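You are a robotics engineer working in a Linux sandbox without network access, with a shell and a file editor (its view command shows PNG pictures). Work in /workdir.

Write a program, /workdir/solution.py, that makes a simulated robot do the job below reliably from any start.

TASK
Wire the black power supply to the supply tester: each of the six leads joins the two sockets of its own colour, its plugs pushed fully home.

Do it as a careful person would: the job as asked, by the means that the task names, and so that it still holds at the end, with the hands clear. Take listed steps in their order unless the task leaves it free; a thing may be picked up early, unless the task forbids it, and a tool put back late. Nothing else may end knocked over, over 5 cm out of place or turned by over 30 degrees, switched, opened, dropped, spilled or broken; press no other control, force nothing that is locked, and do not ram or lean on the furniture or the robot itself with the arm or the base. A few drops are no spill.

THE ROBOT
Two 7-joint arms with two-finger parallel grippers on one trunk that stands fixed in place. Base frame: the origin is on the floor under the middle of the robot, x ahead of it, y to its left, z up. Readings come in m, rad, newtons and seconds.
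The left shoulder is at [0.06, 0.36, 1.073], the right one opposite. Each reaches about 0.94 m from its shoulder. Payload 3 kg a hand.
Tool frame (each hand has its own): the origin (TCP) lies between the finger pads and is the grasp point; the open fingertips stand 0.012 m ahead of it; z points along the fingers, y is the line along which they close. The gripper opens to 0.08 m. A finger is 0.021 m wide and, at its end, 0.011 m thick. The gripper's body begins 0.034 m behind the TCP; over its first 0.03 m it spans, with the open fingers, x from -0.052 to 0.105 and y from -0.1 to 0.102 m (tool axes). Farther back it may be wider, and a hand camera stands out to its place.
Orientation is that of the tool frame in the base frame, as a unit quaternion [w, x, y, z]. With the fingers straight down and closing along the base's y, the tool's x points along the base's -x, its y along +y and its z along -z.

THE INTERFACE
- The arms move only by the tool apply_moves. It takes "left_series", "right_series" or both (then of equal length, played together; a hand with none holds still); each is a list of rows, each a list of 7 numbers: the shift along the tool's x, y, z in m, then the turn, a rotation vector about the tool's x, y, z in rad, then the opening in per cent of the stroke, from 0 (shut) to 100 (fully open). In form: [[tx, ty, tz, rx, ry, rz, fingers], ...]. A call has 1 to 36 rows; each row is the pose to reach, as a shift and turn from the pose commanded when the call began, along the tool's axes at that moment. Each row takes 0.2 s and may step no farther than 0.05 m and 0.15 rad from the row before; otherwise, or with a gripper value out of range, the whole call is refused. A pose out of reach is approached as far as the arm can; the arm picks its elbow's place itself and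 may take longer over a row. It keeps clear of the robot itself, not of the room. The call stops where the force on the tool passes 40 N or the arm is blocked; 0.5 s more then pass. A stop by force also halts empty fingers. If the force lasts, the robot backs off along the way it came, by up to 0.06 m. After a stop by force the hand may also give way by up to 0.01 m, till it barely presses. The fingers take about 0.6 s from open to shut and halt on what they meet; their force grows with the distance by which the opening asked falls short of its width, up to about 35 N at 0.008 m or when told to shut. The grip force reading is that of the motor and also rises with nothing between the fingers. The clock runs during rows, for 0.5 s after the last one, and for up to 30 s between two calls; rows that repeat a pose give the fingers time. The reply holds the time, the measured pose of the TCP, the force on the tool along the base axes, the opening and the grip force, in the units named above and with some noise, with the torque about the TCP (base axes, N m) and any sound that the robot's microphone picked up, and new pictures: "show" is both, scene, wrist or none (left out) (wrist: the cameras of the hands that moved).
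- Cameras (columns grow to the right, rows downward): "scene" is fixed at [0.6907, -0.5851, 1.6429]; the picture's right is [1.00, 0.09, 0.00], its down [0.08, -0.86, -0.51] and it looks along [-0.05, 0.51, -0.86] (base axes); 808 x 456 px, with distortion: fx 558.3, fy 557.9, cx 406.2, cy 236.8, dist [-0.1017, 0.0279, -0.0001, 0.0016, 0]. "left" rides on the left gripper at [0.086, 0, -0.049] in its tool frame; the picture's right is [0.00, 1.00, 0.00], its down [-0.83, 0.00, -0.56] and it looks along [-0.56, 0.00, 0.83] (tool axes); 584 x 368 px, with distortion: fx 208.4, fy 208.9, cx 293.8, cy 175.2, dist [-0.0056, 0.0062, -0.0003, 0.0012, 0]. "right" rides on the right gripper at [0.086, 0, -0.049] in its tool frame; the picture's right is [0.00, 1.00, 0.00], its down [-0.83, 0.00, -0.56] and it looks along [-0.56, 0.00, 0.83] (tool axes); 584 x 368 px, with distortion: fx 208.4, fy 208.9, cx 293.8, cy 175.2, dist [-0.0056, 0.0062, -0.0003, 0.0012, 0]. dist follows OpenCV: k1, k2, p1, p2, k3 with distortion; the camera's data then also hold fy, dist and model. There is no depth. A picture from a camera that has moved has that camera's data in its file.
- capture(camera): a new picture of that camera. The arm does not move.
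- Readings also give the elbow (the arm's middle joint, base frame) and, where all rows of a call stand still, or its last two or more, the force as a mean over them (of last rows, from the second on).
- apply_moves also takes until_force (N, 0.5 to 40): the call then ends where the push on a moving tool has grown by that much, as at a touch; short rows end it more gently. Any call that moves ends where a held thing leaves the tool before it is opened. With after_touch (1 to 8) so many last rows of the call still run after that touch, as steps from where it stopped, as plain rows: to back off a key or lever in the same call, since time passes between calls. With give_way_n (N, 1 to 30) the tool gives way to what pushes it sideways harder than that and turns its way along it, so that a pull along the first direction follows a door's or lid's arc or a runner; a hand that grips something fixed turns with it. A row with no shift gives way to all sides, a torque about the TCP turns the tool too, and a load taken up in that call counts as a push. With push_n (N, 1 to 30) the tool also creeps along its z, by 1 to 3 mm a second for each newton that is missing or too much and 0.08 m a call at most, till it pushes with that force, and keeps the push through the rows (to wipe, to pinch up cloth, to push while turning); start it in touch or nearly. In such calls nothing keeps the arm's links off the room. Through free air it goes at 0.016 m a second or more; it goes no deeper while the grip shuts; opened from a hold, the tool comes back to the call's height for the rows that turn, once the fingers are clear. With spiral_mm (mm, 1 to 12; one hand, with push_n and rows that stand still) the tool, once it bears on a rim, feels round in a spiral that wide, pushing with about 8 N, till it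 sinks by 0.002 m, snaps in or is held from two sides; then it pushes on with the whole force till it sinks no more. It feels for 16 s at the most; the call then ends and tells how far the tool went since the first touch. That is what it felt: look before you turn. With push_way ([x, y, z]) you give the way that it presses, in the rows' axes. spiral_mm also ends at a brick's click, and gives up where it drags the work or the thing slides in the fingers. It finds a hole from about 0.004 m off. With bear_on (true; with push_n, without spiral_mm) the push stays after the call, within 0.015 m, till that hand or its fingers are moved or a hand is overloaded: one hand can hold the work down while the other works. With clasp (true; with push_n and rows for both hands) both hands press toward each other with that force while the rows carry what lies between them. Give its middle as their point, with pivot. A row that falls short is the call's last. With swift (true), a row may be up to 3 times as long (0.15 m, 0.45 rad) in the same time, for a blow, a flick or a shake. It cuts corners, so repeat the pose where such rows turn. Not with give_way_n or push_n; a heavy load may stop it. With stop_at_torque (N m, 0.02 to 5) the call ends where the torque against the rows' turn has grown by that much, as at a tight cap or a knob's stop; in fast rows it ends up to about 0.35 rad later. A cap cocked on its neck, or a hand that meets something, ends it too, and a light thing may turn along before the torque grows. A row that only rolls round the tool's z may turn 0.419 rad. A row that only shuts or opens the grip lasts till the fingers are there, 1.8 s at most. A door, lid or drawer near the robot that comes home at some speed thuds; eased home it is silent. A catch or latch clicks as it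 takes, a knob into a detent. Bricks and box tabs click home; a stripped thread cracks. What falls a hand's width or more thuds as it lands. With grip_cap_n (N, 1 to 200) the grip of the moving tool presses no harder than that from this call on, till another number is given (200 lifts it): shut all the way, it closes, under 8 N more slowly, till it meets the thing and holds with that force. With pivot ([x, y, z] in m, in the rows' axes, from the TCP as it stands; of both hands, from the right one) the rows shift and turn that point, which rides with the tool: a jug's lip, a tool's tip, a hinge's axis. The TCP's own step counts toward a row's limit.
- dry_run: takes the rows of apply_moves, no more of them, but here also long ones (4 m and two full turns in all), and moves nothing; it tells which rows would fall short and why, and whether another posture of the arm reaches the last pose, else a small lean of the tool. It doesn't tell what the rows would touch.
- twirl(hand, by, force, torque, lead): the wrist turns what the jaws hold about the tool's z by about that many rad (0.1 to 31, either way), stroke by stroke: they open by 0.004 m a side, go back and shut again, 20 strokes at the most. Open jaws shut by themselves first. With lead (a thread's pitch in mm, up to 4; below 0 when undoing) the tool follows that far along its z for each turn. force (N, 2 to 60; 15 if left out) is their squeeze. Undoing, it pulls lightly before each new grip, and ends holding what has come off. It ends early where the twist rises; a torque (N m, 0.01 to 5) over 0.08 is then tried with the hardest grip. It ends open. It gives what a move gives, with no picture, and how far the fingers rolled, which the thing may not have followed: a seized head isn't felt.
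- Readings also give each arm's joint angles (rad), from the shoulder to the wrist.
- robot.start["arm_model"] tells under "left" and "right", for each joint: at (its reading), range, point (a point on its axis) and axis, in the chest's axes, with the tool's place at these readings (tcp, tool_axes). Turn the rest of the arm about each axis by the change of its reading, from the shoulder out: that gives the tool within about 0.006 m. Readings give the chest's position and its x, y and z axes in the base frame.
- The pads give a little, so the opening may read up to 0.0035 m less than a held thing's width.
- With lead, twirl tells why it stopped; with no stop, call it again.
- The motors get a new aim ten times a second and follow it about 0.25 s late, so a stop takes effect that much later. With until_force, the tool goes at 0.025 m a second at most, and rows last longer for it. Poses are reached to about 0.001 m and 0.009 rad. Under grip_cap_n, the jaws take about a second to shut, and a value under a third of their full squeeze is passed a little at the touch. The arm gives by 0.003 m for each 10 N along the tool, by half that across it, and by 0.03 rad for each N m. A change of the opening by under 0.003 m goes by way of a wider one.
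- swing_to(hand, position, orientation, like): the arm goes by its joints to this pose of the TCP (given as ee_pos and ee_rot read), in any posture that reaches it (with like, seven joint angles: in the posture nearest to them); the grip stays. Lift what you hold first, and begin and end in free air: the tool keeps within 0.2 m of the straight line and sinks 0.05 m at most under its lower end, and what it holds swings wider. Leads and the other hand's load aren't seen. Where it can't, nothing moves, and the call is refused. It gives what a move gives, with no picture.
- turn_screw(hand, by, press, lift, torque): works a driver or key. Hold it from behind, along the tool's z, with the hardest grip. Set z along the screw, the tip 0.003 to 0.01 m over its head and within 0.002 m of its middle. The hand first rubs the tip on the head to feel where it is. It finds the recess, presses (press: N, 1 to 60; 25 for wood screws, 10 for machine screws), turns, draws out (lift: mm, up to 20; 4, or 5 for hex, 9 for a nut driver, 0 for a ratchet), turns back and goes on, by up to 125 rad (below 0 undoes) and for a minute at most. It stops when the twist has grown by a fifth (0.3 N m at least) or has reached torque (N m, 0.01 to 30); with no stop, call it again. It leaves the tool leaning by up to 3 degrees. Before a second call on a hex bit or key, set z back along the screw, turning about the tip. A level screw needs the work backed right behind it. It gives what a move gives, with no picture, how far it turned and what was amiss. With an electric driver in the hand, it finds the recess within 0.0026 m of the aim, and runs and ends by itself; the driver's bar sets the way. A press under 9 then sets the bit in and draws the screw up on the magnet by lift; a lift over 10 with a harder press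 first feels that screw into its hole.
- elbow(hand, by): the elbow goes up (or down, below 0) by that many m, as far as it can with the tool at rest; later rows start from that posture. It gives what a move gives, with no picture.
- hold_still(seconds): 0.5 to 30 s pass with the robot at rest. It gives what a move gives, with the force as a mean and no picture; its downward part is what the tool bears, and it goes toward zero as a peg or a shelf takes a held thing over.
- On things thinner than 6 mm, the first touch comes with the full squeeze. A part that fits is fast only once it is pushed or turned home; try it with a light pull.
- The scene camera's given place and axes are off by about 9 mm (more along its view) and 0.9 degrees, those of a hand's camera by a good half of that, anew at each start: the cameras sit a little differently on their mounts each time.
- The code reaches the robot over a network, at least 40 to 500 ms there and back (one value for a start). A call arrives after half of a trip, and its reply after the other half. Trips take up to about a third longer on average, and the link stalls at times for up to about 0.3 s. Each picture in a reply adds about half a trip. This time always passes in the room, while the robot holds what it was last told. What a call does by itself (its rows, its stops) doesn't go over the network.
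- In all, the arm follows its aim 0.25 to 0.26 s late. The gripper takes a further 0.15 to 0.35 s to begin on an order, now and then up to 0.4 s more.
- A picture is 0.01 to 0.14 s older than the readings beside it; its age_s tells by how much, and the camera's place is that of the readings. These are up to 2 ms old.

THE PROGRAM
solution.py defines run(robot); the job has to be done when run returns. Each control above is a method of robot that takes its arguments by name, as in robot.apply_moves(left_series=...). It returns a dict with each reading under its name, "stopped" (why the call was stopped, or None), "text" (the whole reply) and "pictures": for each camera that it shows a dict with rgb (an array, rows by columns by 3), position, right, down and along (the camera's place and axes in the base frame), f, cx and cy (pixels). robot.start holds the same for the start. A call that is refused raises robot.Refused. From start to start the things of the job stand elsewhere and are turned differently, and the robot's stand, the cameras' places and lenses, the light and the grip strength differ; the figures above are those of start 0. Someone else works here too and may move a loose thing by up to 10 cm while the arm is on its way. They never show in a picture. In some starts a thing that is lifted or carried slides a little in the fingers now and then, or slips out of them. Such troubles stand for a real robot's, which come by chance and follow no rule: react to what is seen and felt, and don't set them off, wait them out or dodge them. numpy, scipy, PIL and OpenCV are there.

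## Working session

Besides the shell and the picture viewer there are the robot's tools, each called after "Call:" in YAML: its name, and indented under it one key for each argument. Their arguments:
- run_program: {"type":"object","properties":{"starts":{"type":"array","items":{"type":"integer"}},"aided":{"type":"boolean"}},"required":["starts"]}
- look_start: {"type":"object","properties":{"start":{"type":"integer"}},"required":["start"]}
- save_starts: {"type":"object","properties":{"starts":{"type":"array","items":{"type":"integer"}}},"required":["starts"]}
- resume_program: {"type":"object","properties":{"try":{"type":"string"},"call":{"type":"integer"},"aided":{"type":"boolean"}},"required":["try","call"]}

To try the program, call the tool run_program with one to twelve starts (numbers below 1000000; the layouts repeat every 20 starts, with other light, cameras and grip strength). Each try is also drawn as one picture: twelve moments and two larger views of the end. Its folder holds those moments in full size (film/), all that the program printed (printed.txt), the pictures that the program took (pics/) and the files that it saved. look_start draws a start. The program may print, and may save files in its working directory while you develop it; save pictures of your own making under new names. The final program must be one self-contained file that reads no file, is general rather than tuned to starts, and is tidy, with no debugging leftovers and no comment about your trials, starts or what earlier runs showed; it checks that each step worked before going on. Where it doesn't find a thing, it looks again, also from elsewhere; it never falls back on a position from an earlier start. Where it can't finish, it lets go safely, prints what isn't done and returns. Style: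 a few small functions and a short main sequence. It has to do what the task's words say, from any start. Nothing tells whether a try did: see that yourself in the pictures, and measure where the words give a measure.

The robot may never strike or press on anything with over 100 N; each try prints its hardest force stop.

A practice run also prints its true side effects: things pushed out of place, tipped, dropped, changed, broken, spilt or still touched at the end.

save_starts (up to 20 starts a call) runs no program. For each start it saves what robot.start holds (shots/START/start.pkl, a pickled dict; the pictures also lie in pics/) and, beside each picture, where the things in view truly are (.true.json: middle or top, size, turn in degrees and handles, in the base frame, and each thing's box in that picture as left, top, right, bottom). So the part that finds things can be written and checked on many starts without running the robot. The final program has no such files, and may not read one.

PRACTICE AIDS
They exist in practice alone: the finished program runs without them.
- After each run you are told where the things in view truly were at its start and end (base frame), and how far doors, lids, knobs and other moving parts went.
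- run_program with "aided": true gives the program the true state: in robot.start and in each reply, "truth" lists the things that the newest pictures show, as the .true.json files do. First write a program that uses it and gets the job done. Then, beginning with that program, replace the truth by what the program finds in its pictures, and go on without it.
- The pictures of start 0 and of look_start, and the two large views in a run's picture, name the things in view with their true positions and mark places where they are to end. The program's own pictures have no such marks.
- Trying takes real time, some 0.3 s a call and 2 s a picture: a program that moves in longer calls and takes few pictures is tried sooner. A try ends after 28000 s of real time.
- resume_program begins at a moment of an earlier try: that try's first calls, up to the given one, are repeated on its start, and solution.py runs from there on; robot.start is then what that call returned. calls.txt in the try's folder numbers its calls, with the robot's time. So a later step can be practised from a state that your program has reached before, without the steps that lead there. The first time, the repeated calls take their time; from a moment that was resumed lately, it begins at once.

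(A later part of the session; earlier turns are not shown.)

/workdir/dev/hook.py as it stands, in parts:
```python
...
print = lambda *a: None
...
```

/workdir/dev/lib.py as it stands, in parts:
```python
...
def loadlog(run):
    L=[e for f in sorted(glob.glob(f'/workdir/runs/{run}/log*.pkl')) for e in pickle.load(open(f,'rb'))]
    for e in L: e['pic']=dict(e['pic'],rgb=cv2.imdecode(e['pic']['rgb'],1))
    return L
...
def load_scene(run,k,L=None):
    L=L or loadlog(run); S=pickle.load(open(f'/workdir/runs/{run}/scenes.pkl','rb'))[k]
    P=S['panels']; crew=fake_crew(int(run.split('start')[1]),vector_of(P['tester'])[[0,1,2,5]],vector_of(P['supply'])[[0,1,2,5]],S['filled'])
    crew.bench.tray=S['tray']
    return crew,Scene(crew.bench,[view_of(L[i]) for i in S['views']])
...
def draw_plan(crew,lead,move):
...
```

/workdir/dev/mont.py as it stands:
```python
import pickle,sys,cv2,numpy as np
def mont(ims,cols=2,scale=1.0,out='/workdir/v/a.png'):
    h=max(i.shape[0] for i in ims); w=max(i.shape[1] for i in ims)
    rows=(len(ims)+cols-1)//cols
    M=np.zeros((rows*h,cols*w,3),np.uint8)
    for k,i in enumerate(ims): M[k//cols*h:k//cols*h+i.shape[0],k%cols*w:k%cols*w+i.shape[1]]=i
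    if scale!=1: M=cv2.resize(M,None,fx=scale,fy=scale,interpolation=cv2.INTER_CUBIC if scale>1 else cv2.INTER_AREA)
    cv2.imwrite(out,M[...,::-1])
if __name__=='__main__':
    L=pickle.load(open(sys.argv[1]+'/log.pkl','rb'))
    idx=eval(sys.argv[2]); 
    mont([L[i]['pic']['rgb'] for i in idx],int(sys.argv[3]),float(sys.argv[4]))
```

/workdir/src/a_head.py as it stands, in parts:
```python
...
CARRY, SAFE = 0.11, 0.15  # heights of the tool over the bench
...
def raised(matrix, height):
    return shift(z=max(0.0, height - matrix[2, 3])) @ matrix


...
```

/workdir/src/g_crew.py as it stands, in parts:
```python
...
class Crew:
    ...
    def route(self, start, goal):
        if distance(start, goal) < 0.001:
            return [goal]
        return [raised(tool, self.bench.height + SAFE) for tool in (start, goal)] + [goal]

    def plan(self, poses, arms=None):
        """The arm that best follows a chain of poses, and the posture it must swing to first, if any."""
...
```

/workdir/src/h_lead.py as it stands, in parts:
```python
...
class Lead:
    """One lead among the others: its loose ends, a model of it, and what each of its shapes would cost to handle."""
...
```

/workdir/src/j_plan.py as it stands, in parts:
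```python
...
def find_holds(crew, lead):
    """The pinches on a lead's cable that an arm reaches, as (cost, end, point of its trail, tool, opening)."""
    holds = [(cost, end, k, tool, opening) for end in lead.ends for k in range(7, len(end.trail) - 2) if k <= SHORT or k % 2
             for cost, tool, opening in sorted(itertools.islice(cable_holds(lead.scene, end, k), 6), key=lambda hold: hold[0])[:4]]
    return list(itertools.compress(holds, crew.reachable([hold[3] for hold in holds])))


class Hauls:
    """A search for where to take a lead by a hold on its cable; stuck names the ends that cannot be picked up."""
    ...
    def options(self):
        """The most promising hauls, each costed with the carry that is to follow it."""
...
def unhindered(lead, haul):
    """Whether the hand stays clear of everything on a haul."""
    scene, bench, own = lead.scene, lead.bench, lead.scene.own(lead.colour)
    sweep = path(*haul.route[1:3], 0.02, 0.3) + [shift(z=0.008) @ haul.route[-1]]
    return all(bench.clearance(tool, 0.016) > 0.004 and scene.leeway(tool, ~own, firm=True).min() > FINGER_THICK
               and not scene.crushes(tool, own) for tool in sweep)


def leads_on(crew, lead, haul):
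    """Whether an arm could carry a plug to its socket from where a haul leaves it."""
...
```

View /workdir/v/a.png

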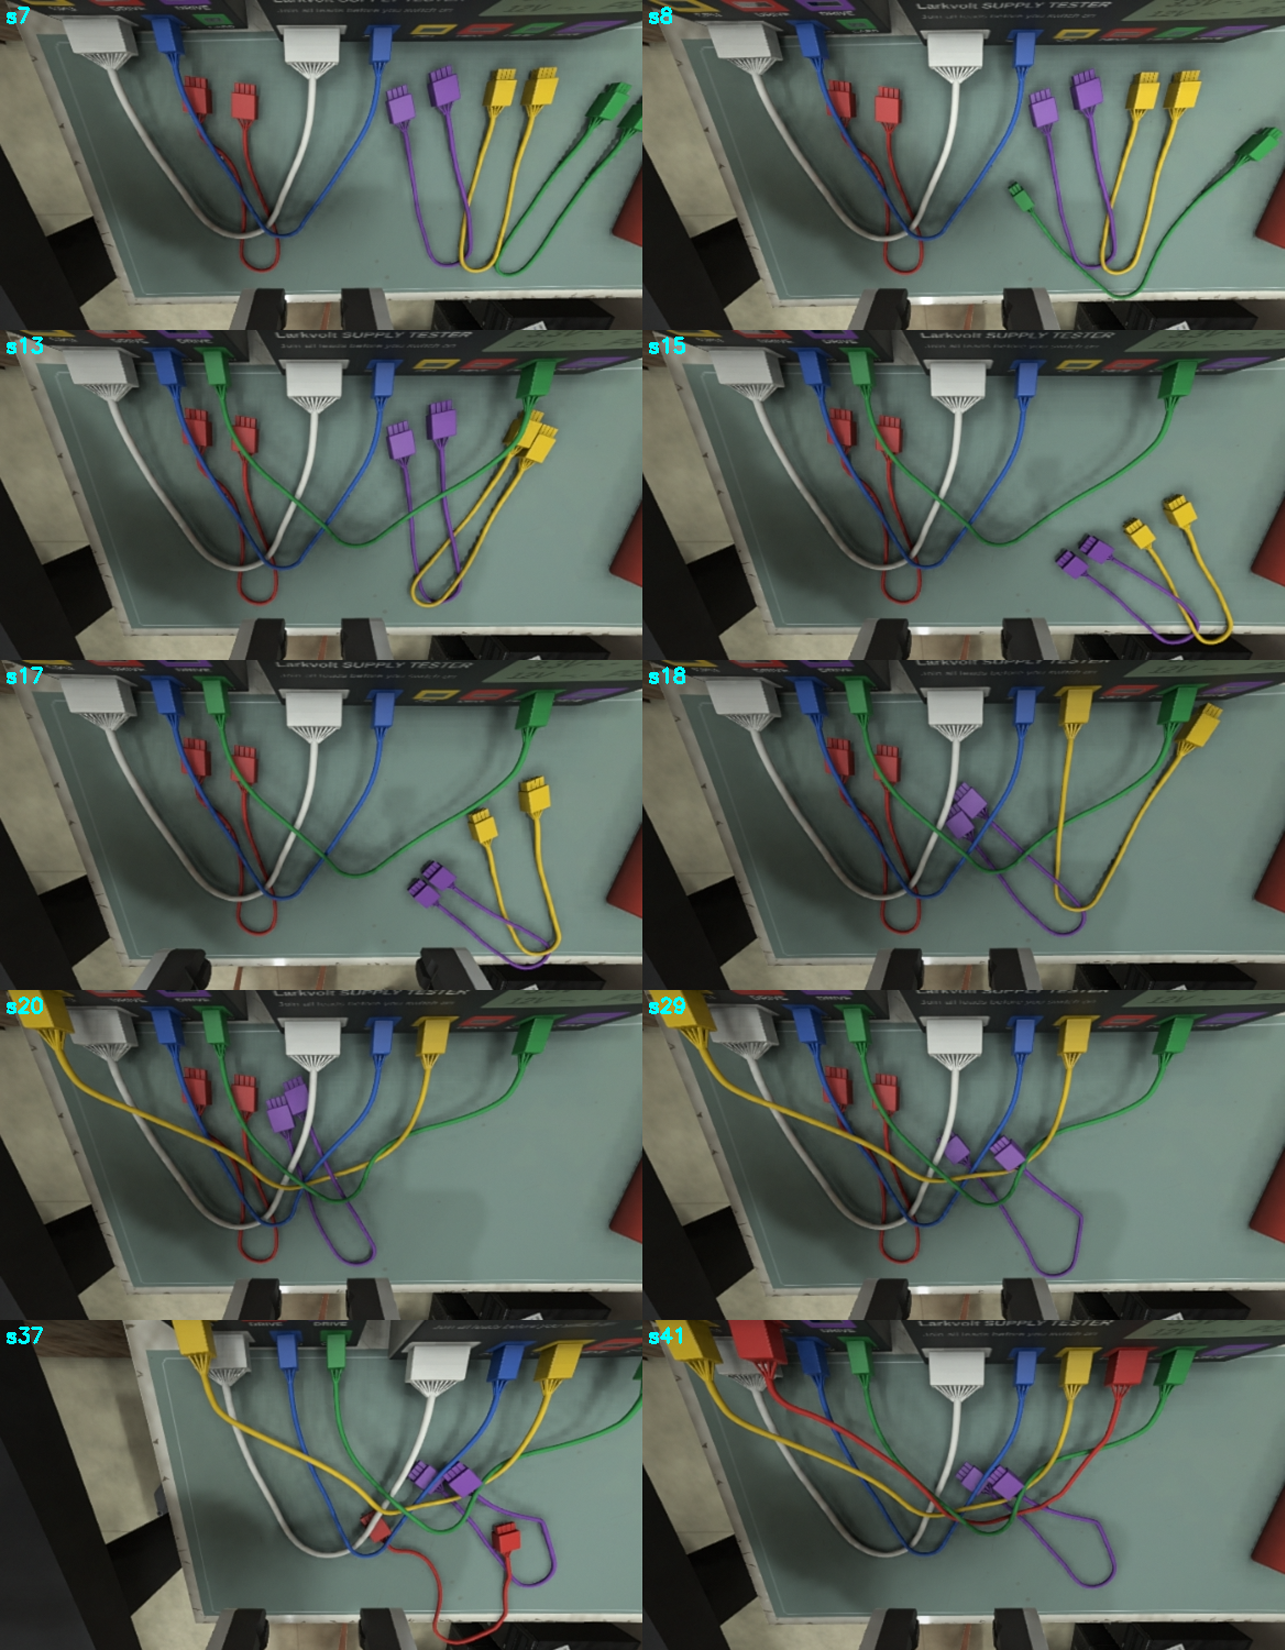

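```bash
cd /workdir/dev; cat > t49.py <<'E'
from lib import *
import lib
lib.note=lambda *a:None
ims=[];Ls={}
for a in sys.argv[1:]:
    run,k,c=a.split(':')
    if run not in Ls: Ls={run:loadlog(run)}
    crew,sc=load_scene(run,int(k),Ls[run]); lead=Lead(sc,c); H=find_holds(crew,lead)
    print(a,[''.join('.#'[int(x)] for x in e.covered) for e in lead.ends],[e.plug is not None for e in lead.ends],sorted({(int(h[1].first),h[2]) for h in H}))
    O=sorted(Hauls(lead,H,{True,False},[]).options(),key=lambda o:o.cost) if H else []
    R=[(round(float(o.cost),2),o.k,int(unhindered(lead,o)),int(leads_on(crew,lead,o)),int(bool(crew.plan([raised(o.route[0],crew.bench.height+CARRY)]+o.route)))) for o in O[:30]]
    print(R[:14]); ok=[o for o,r in zip(O,R) if r[2] and r[4]]
    im=draw_plan(crew,lead,(ok or O or [None])[0]); cv2.putText(im,a,(5,20),0,0.6,(0,255,255),2); ims.append(im)
mont(ims,2,1.0)
E
timeout 570 python t49.py 020_start36:20:purple 020_start36:21:purple 020_start36:29:purple 020_start36:41:purple 020_start39:12:green 020_start39:21:green
```

```text
020_start36:20:purple ['........########..................', '......############................'] [True, True] [(0, 23), (0, 25), (0, 27), (0, 29), (1, 19), (1, 21)]
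[(0.28, 19, 1, 1, 0), (0.29, 21, 1, 1, 1), (0.29, 21, 1, 1, 1), (0.3, 19, 1, 0, 0), (0.31, 19, 1, 1, 0), (0.31, 19, 1, 1, 0), (0.31, 19, 1, 0, 0), (0.31, 19, 1, 1, 0), (0.31, 19, 1, 1, 0), (0.32, 19, 1, 1, 0), (0.32, 19, 1, 1, 0), (0.32, 21, 1, 1, 1), (0.32, 19, 1, 1, 0), (0.32, 21, 1, 0, 1)]
020_start36:21:purple ['.......########...................', '.....###..##.....##...............'] [True, True] [(0, 19), (0, 21), (0, 23), (0, 25), (0, 27), (0, 29), (0, 31), (1, 17), (1, 19), (1, 21), (1, 23), (1, 25), (1, 27), (1, 29), (1, 31)]
[(0.33, 25, 1, 1, 0), (0.33, 25, 1, 1, 0), (0.33, 25, 1, 1, 0), (0.33, 23, 1, 1, 0), (0.34, 25, 1, 1, 0), (0.34, 25, 1, 1, 0), (0.34, 25, 1, 1, 0), (0.34, 25, 1, 1, 0), (0.34, 25, 1, 1, 0), (0.35, 25, 1, 1, 0), (0.35, 25, 1, 1, 0), (0.35, 23, 1, 0, 0), (0.35, 25, 1, 1, 0), (0.35, 25, 1, 1, 0)]
020_start36:29:purple ['....##............................', '##....###.###.....................'] [True, True] [(0, 13), (0, 15), (0, 17), (0, 19), (0, 21), (0, 23), (0, 25), (0, 27), (0, 29), (0, 31), (1, 7), (1, 8), (1, 9), (1, 10), (1, 11), (1, 12), (1, 13), (1, 15), (1, 17), (1, 19), (1, 21), (1, 23), (1, 25), (1, 27), (1, 29), (1, 31)]
[(0.27, 23, 1, 1, 0), (0.27, 25, 1, 1, 0), (0.27, 25, 1, 1, 0), (0.27, 23, 1, 1, 0), (0.28, 25, 1, 1, 0), (0.28, 25, 1, 1, 0), (0.29, 23, 1, 1, 0), (0.32, 23, 1, 1, 0), (0.32, 23, 1, 1, 0), (0.32, 21, 1, 1, 0), (0.32, 25, 1, 1, 0), (0.33, 23, 1, 1, 0), (0.33, 23, 1, 1, 0), (0.33, 25, 1, 1, 0)]
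020_start36:41:purple ['#....###.##.###...................', '###...##.###......................'] [True, True] [(0, 12), (0, 13), (0, 15), (0, 17), (0, 19), (0, 21), (0, 23), (0, 25), (1, 17), (1, 19), (1, 21), (1, 23), (1, 25), (1, 27), (1, 29)]
[(0.46, 19, 1, 0, 0), (0.51, 19, 1, 0, 0), (0.51, 19, 1, 0, 0), (0.52, 19, 1, 0, 0), (0.54, 19, 1, 0, 0), (0.55, 19, 1, 1, 0), (0.57, 25, 1, 1, 0), (0.57, 19, 1, 1, 0), (0.58, 23, 1, 1, 0), (0.58, 19, 1, 0, 0), (0.58, 23, 1, 1, 0), (0.58, 21, 1, 1, 0), (0.59, 25, 1, 1, 0), (0.59, 25, 1, 1, 0)]
020_start39:12:green ['#..........................#......', '.................##########.......'] [True, False] [(0, 27), (0, 29), (0, 31), (1, 29), (1, 31)]
[(1.08, 27, 1, 1, 0), (1.13, 27, 1, 1, 1), (1.13, 27, 1, 1, 0), (1.14, 27, 1, 1, 0), (1.29, 27, 1, 1, 0), (1.35, 27, 1, 1, 0), (1.39, 27, 1, 1, 0), (1.39, 27, 0, 1, 0), (1.43, 27, 1, 1, 0), (1.47, 27, 1, 1, 0), (1.58, 27, 1, 1, 0), (1.64, 27, 1, 1, 1), (1.66, 27, 1, 1, 0), (1.78, 27, 1, 1, 0)]
020_start39:21:green ['####......................########', '............############..########'] [False, False] [(0, 23), (0, 25), (0, 27)]
[(1.01, 25, 1, 1, 1), (1.02, 23, 1, 1, 1), (1.02, 23, 1, 1, 1), (1.03, 25, 1, 1, 1), (1.03, 23, 1, 1, 1), (1.05, 27, 1, 1, 1), (1.05, 23, 1, 1, 1), (1.07, 23, 1, 1, 1), (1.07, 23, 1, 1, 1), (1.09, 23, 1, 1, 1), (1.09, 25, 1, 1, 1), (1.1, 25, 1, 1, 1), (1.13, 23, 1, 1, 1), (1.15, 23, 1, 1, 1)]
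```

```bash
cd /workdir; wc -l src/*.py; cat src/a_head.py src/b_arm.py
```

```text
  133 src/a_head.py
  142 src/b_arm.py
  160 src/c_view.py
  108 src/d_panel.py
  100 src/e_plug.py
  322 src/f_bench.py
  123 src/g_crew.py
  173 src/h_lead.py
   73 src/i_grasp.py
  201 src/j_plan.py
  293 src/k_steps.py
 1828 total
"""Wire the power supply to the supply tester with six colour-coded leads.

Poses are 4x4 matrices in the base frame. A plug, a socket and a panel have x pointing the way a
plug goes in, y to the left and z up; a plug's origin is the front of its body, so a plug that is
home has the pose of its socket. The hand holds a plug by its sides, leaning back with its camera
ahead, which keeps the palm off the panel and the camera above the device.
"""
import collections
import contextlib
import functools
import itertools

import cv2
import numpy as np
from scipy import fft, ndimage
from scipy.optimize import least_squares
from scipy.spatial import cKDTree
from scipy.spatial.transform import Rotation

LOWER, UPPER = ("white", "blue", "green"), ("yellow", "purple", "red")  # the supply's rows; the upper bars the lower
COLOURS = LOWER + UPPER
HUES = dict(blue=220, green=135, red=2, yellow=48, purple=272)
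MAT_TINT = np.array([0.83, 1.0, 0.95])
BARE, HIDDEN = -1, -2
BENCH_HEIGHT = 0.74  # nominal; measured from the sockets

WIDTH = dict(white=0.045, blue=0.016, green=0.016, red=0.023, yellow=0.020, purple=0.023)
NOSE_HEIGHT = dict(white=0.0085, blue=0.0085, green=0.0085, red=0.006, yellow=0.0085, purple=0.006)
CABLE = dict(white=0.006, blue=0.004, green=0.004, red=0.004, yellow=0.004, purple=0.004)
BODY, NOSE, FAN, THICK = 0.024, 0.009, 0.012, 0.015
PLUG, LEAD, STEP = NOSE + BODY + FAN, 0.495, 0.008  # lengths of a plug, a whole lead and a step along it
SHORT = 12  # steps from a plug's nose within which its cable is stiff enough to carry it
FRAME_RIM, FRAME_HEIGHT = 0.005, 0.023

# Depth, width and height of each device, and its sockets as (y, z) on the panel.
DEVICES = dict(
    supply=dict(size=(0.14, 0.148, 0.085), sockets=dict(
        white=(0.045, 0.0255), blue=(-0.0115, 0.0255), green=(-0.0525, 0.0255),
        yellow=(0.048, 0.0655), red=(0.0, 0.0655), purple=(-0.048, 0.0655))),
    tester=dict(size=(0.16, 0.286, 0.108), sockets=dict(
        white=(0.1125, 0.0355), blue=(0.0555, 0.0355), yellow=(0.0135, 0.0355),
        red=(-0.0285, 0.0355), green=(-0.0705, 0.0355), purple=(-0.1125, 0.0355))))
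TRAY_HEIGHT, WALL = 0.04, 0.17  # the wall's least distance behind the panels

# The palm, the camera and the housing opposite it, each as its ranges of x, y and z in the tool frame.
HAND = np.array([[(-0.0315, 0.0315), (-0.103, 0.103), (-0.11, -0.034)],
                 [(0.078, 0.105), (-0.022, 0.022), (-0.09, -0.034)],
                 [(-0.052, -0.031), (-0.025, 0.025), (-0.08, -0.034)]])
WRIST = np.array([(0.13 * np.cos(turn), 0.13 * np.sin(turn), -0.17) for turn in np.arange(0, 6.2, 0.26)])  # the ring it may fill
FINGER_HALF, FINGER_THICK, FINGER_TIP = 0.0105, 0.0145, 0.012
KNEE = 0.0125  # how much thicker a finger is further up
FINGER_ROOM = FINGER_THICK + 0.002  # the gap that a finger needs, as the pictures measure it
CARRY, SAFE = 0.11, 0.15  # heights of the tool over the bench
TOUR = ((-0.13, 0.06, 15), (-0.19, 0.14, 30), (-0.3, 0.03, 30), (-0.22, -0.13, 20), (-0.14, -0.08, 15))  # x, y, tilt


class Setback(Exception):
    """A step did not work out; the caller looks again and retries."""


TROUBLE = (Setback, ValueError, IndexError)  # the last two arise where pictures show too little to compute with


# ---------------------------------------------------------------- geometry

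def pose(position=(0, 0, 0), turn=(0, 0, 0)):
    matrix = np.eye(4)
    matrix[:3, :3] = Rotation.from_rotvec(turn).as_matrix()
    matrix[:3, 3] = position
    return matrix


def shift(x=0.0, y=0.0, z=0.0):
    return pose((x, y, z))


def level(position, heading):
    return pose(position, (0, 0, heading))


def heading_of(matrix):
    return np.arctan2(matrix[1, 0], matrix[0, 0])


def vector_of(matrix):
    return np.r_[matrix[:3, 3], Rotation.from_matrix(matrix[:3, :3]).as_rotvec()]


def nudged(matrix, step):
    return matrix @ pose(step[:3], step[3:6])


def raised(matrix, height):
    return shift(z=max(0.0, height - matrix[2, 3])) @ matrix


def distance(a, b):
    return np.linalg.norm(a[:3, 3] - b[:3, 3])


def between(a, b):
    return np.linalg.inv(a) @ b


def carry(matrix, points):
    return np.asarray(points, float) @ matrix[:3, :3].T + matrix[:3, 3]


def seen_from(matrix, points):
    return carry(np.linalg.inv(matrix), points)


def grid(*axes):
    return np.array(list(itertools.product(*axes)), float)


def ramp(value, full, none):
    """1 at full and beyond, falling to 0 at none."""
    return np.clip((value - none) / (full - none), 0, 1)


def lean(tilt):
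    """The tool pointing down with its camera ahead, leaning back by tilt (degrees)."""
    return pose(turn=Rotation.from_euler("YX", (-tilt, 180), degrees=True).as_rotvec())


def path(start, end, stride, turn):
    """Evenly spaced poses after start, up to end, at most stride (m) and turn (rad) apart."""
    step = vector_of(between(start, end))
    count = max(1, int(np.ceil(max(np.linalg.norm(step[:3]) / stride, np.linalg.norm(step[3:]) / turn))))
    return [nudged(start, step * k / count) for k in range(1, count + 1)]


# ---------------------------------------------------------------- arms

class Chain:
    """Kinematics of one arm, solved for many poses at once."""

    def __init__(self, start, side):
        model, chest = start["arm_model"][side], np.array(start["chest position"])
        self.zero, self.limits = np.array(model["at"]), np.array(model["range"])
        self.points, self.axes = np.array(model["point"]) + chest, np.array(model["axis"])
        self.tip, self.tool = np.array(model["tcp"]) + chest, np.array(model["tool_axes"]).T

    def forward(self, joints):
        """Tool position and axes, and the points and axes of the joints, for rows of angles."""
        turn, offset = np.tile(np.eye(3), (len(joints), 1, 1)), np.zeros((len(joints), 3))
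        points, axes = [], []
        for point, axis, angle in zip(self.points, self.axes, (joints - self.zero).T):
            points.append(turn @ point + offset)
            axes.append(turn @ axis)
            turn = turn @ Rotation.from_rotvec(np.outer(angle, axis)).as_matrix()
            offset = points[-1] - turn @ point
        return turn @ self.tip + offset, turn @ self.tool, np.stack(points, 1), np.stack(axes, 1)

    def solve(self, goals, joints, rounds=40):
        """Joint angles for each goal, and the room (rad) they leave; below 0 if out of reach."""
        low, high = self.limits.T
        for k in range(rounds):
            tip, tool, points, axes = self.forward(joints)
            twist = Rotation.from_matrix(goals[:, :3, :3] @ tool.transpose(0, 2, 1)).as_rotvec()
            error = np.c_[goals[:, :3, 3] - tip, 0.3 * twist]
            columns = np.concatenate([np.cross(axes, tip[:, None] - points), 0.3 * axes], 2)
            jacobian = columns.transpose(0, 2, 1)
            inverse = columns @ np.linalg.inv(jacobian @ columns + 1e-4 * np.eye(6))
            ease = 0.2 * (np.exp((low - joints) / 0.25) - np.exp((joints - high) / 0.25))
            ease[:, 2] -= 0.04 * joints[:, 2]
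            ease *= k < rounds - 5
            step = ease + (inverse @ (error[..., None] - jacobian @ ease[..., None]))[..., 0]
            step /= np.maximum(1, np.abs(step).max(1, keepdims=True) / 0.3)
            joints = np.clip(joints + step, low, high)
        room = np.minimum(joints - low, high - joints).min(1)
        room = np.minimum(room, joints[:, 3] - 0.5)
        room = np.minimum(room, 1.4 - np.abs(joints[:, 2]))
        return joints, np.where(np.linalg.norm(error, axis=1) < 0.001, room, -1.0)

    def postures(self, goals):
        """Solutions for each goal from each way of twisting the wrist: (goals, ways, ...)."""
        seeds = np.array([(0, 0.7, 0, 1.8, *wrist) for wrist in
                          ((-1, 0.7, -1), (1, 0.7, -1), (-1, 0.7, -2.9), (1, 0.7, 1.4), (2.3, -0.3, 0.9), (-2, -0.3, -1.5))])
        joints, room = self.solve(np.repeat(goals, len(seeds), 0), np.tile(seeds, (len(goals), 1)))
        return joints.reshape(len(goals), -1, 7), room.reshape(len(goals), -1)

    def follow(self, joints, poses):
        """Where rows of angles end up along a chain of poses, and the least room on the way."""
        least = np.full(len(joints), np.inf)
        for start, end in zip(poses, poses[1:]):
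            for goal in path(start, end, 0.1, 0.3):
                joints, room = self.solve(np.tile(goal, (len(joints), 1, 1)), joints, 12)
                least = np.minimum(least, room)
        return joints, least


class Arm:
    """One arm with its gripper and camera."""

    def __init__(self, robot, side):
        self.robot, self.side, self.reply = robot, side, robot.start
        self.chain = Chain(robot.start, side)
        self.aim, self.opening = self.pose, 0.08
        self.mount = np.zeros(6)
        self.calibrated = False

    def reading(self, name):
        return np.array(self.reply[f"{self.side}_{name}"], float)

    @property
    def pose(self):
        turn = Rotation.from_quat(np.roll(self.reading("ee_rot"), -1))
        return pose(self.reading("ee_pos"), turn.as_rotvec())

    def heard(self, sound):
        return sound in str(self.reply.get("heard"))

    def order(self, control, **arguments):
        try:
            self.reply = getattr(self.robot, control)(**arguments)
        except self.robot.Refused as refusal:
            raise Setback(f"the {self.side} arm refused a move: {refusal}")

    def rows(self, poses):
        fingers = float(np.clip(self.opening / 0.0008, 0, 100))
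        return {f"{self.side}_series": [[*vector_of(between(self.aim, p)).tolist(), fingers] for p in poses]}

    def move(self, *goals, stride=0.045, rest=0, **options):
        """Go through the goals in straight lines; tells whether the last one was commanded."""
        poses = []
        for start, end in zip((self.aim,) + goals, goals):
            poses += path(start, end, stride, min(0.14, 5 * stride + 0.02))
        poses += poses[-1:] * rest
        for first in range(0, len(poses), 36):
            part = poses[first:first + 36]
            self.order("apply_moves", **self.rows(part), **options)
            if self.reply["stopped"] or "push_n" in options:
                self.aim = self.pose
                return False
            self.aim = part[-1]
        return True

    def go(self, *goals, **options):
        if not self.move(*goals, **options):
            raise Setback(f"the {self.side} arm was stopped: {self.reply['stopped']}")

    def settle(self, goal, tolerance=0.0004):
        """Trim away what the joints' friction leaves between the tool and its goal."""
        for _ in range(3):
            error = between(self.pose, goal)
            if np.linalg.norm(error[:3, 3]) < tolerance or np.linalg.norm(error[:3, 3]) > 0.008:
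                break
            self.go(self.aim @ error, rest=1)

    def relax(self):
        """Give way to the force on the tool."""
        self.move(pose(0.0002 * self.reading("ft_force")) @ self.aim)
        self.aim = self.pose

    def grip(self, opening):
        self.opening = opening
        if not self.move(self.aim, rest=2):
            self.move(shift(z=0.001) @ self.aim, rest=2)
        return float(self.reading("width"))

    def swing(self, goal, joints):
        turn = np.roll(Rotation.from_matrix(goal[:3, :3]).as_quat(), 1)
        self.order("swing_to", hand=self.side, position=goal[:3, 3].tolist(), orientation=turn.tolist(), like=joints.tolist())
        self.aim = self.pose if self.reply["stopped"] else goal

    def look(self, *goals, **options):
        """Go through the goals, come to rest and take a picture."""
        if goals:
            self.go(*goals, **options)
        self.go(self.aim, show="wrist")
        return View(self.reply["pictures"][self.side], self.mount, self.pose, self.reading("width"))
```

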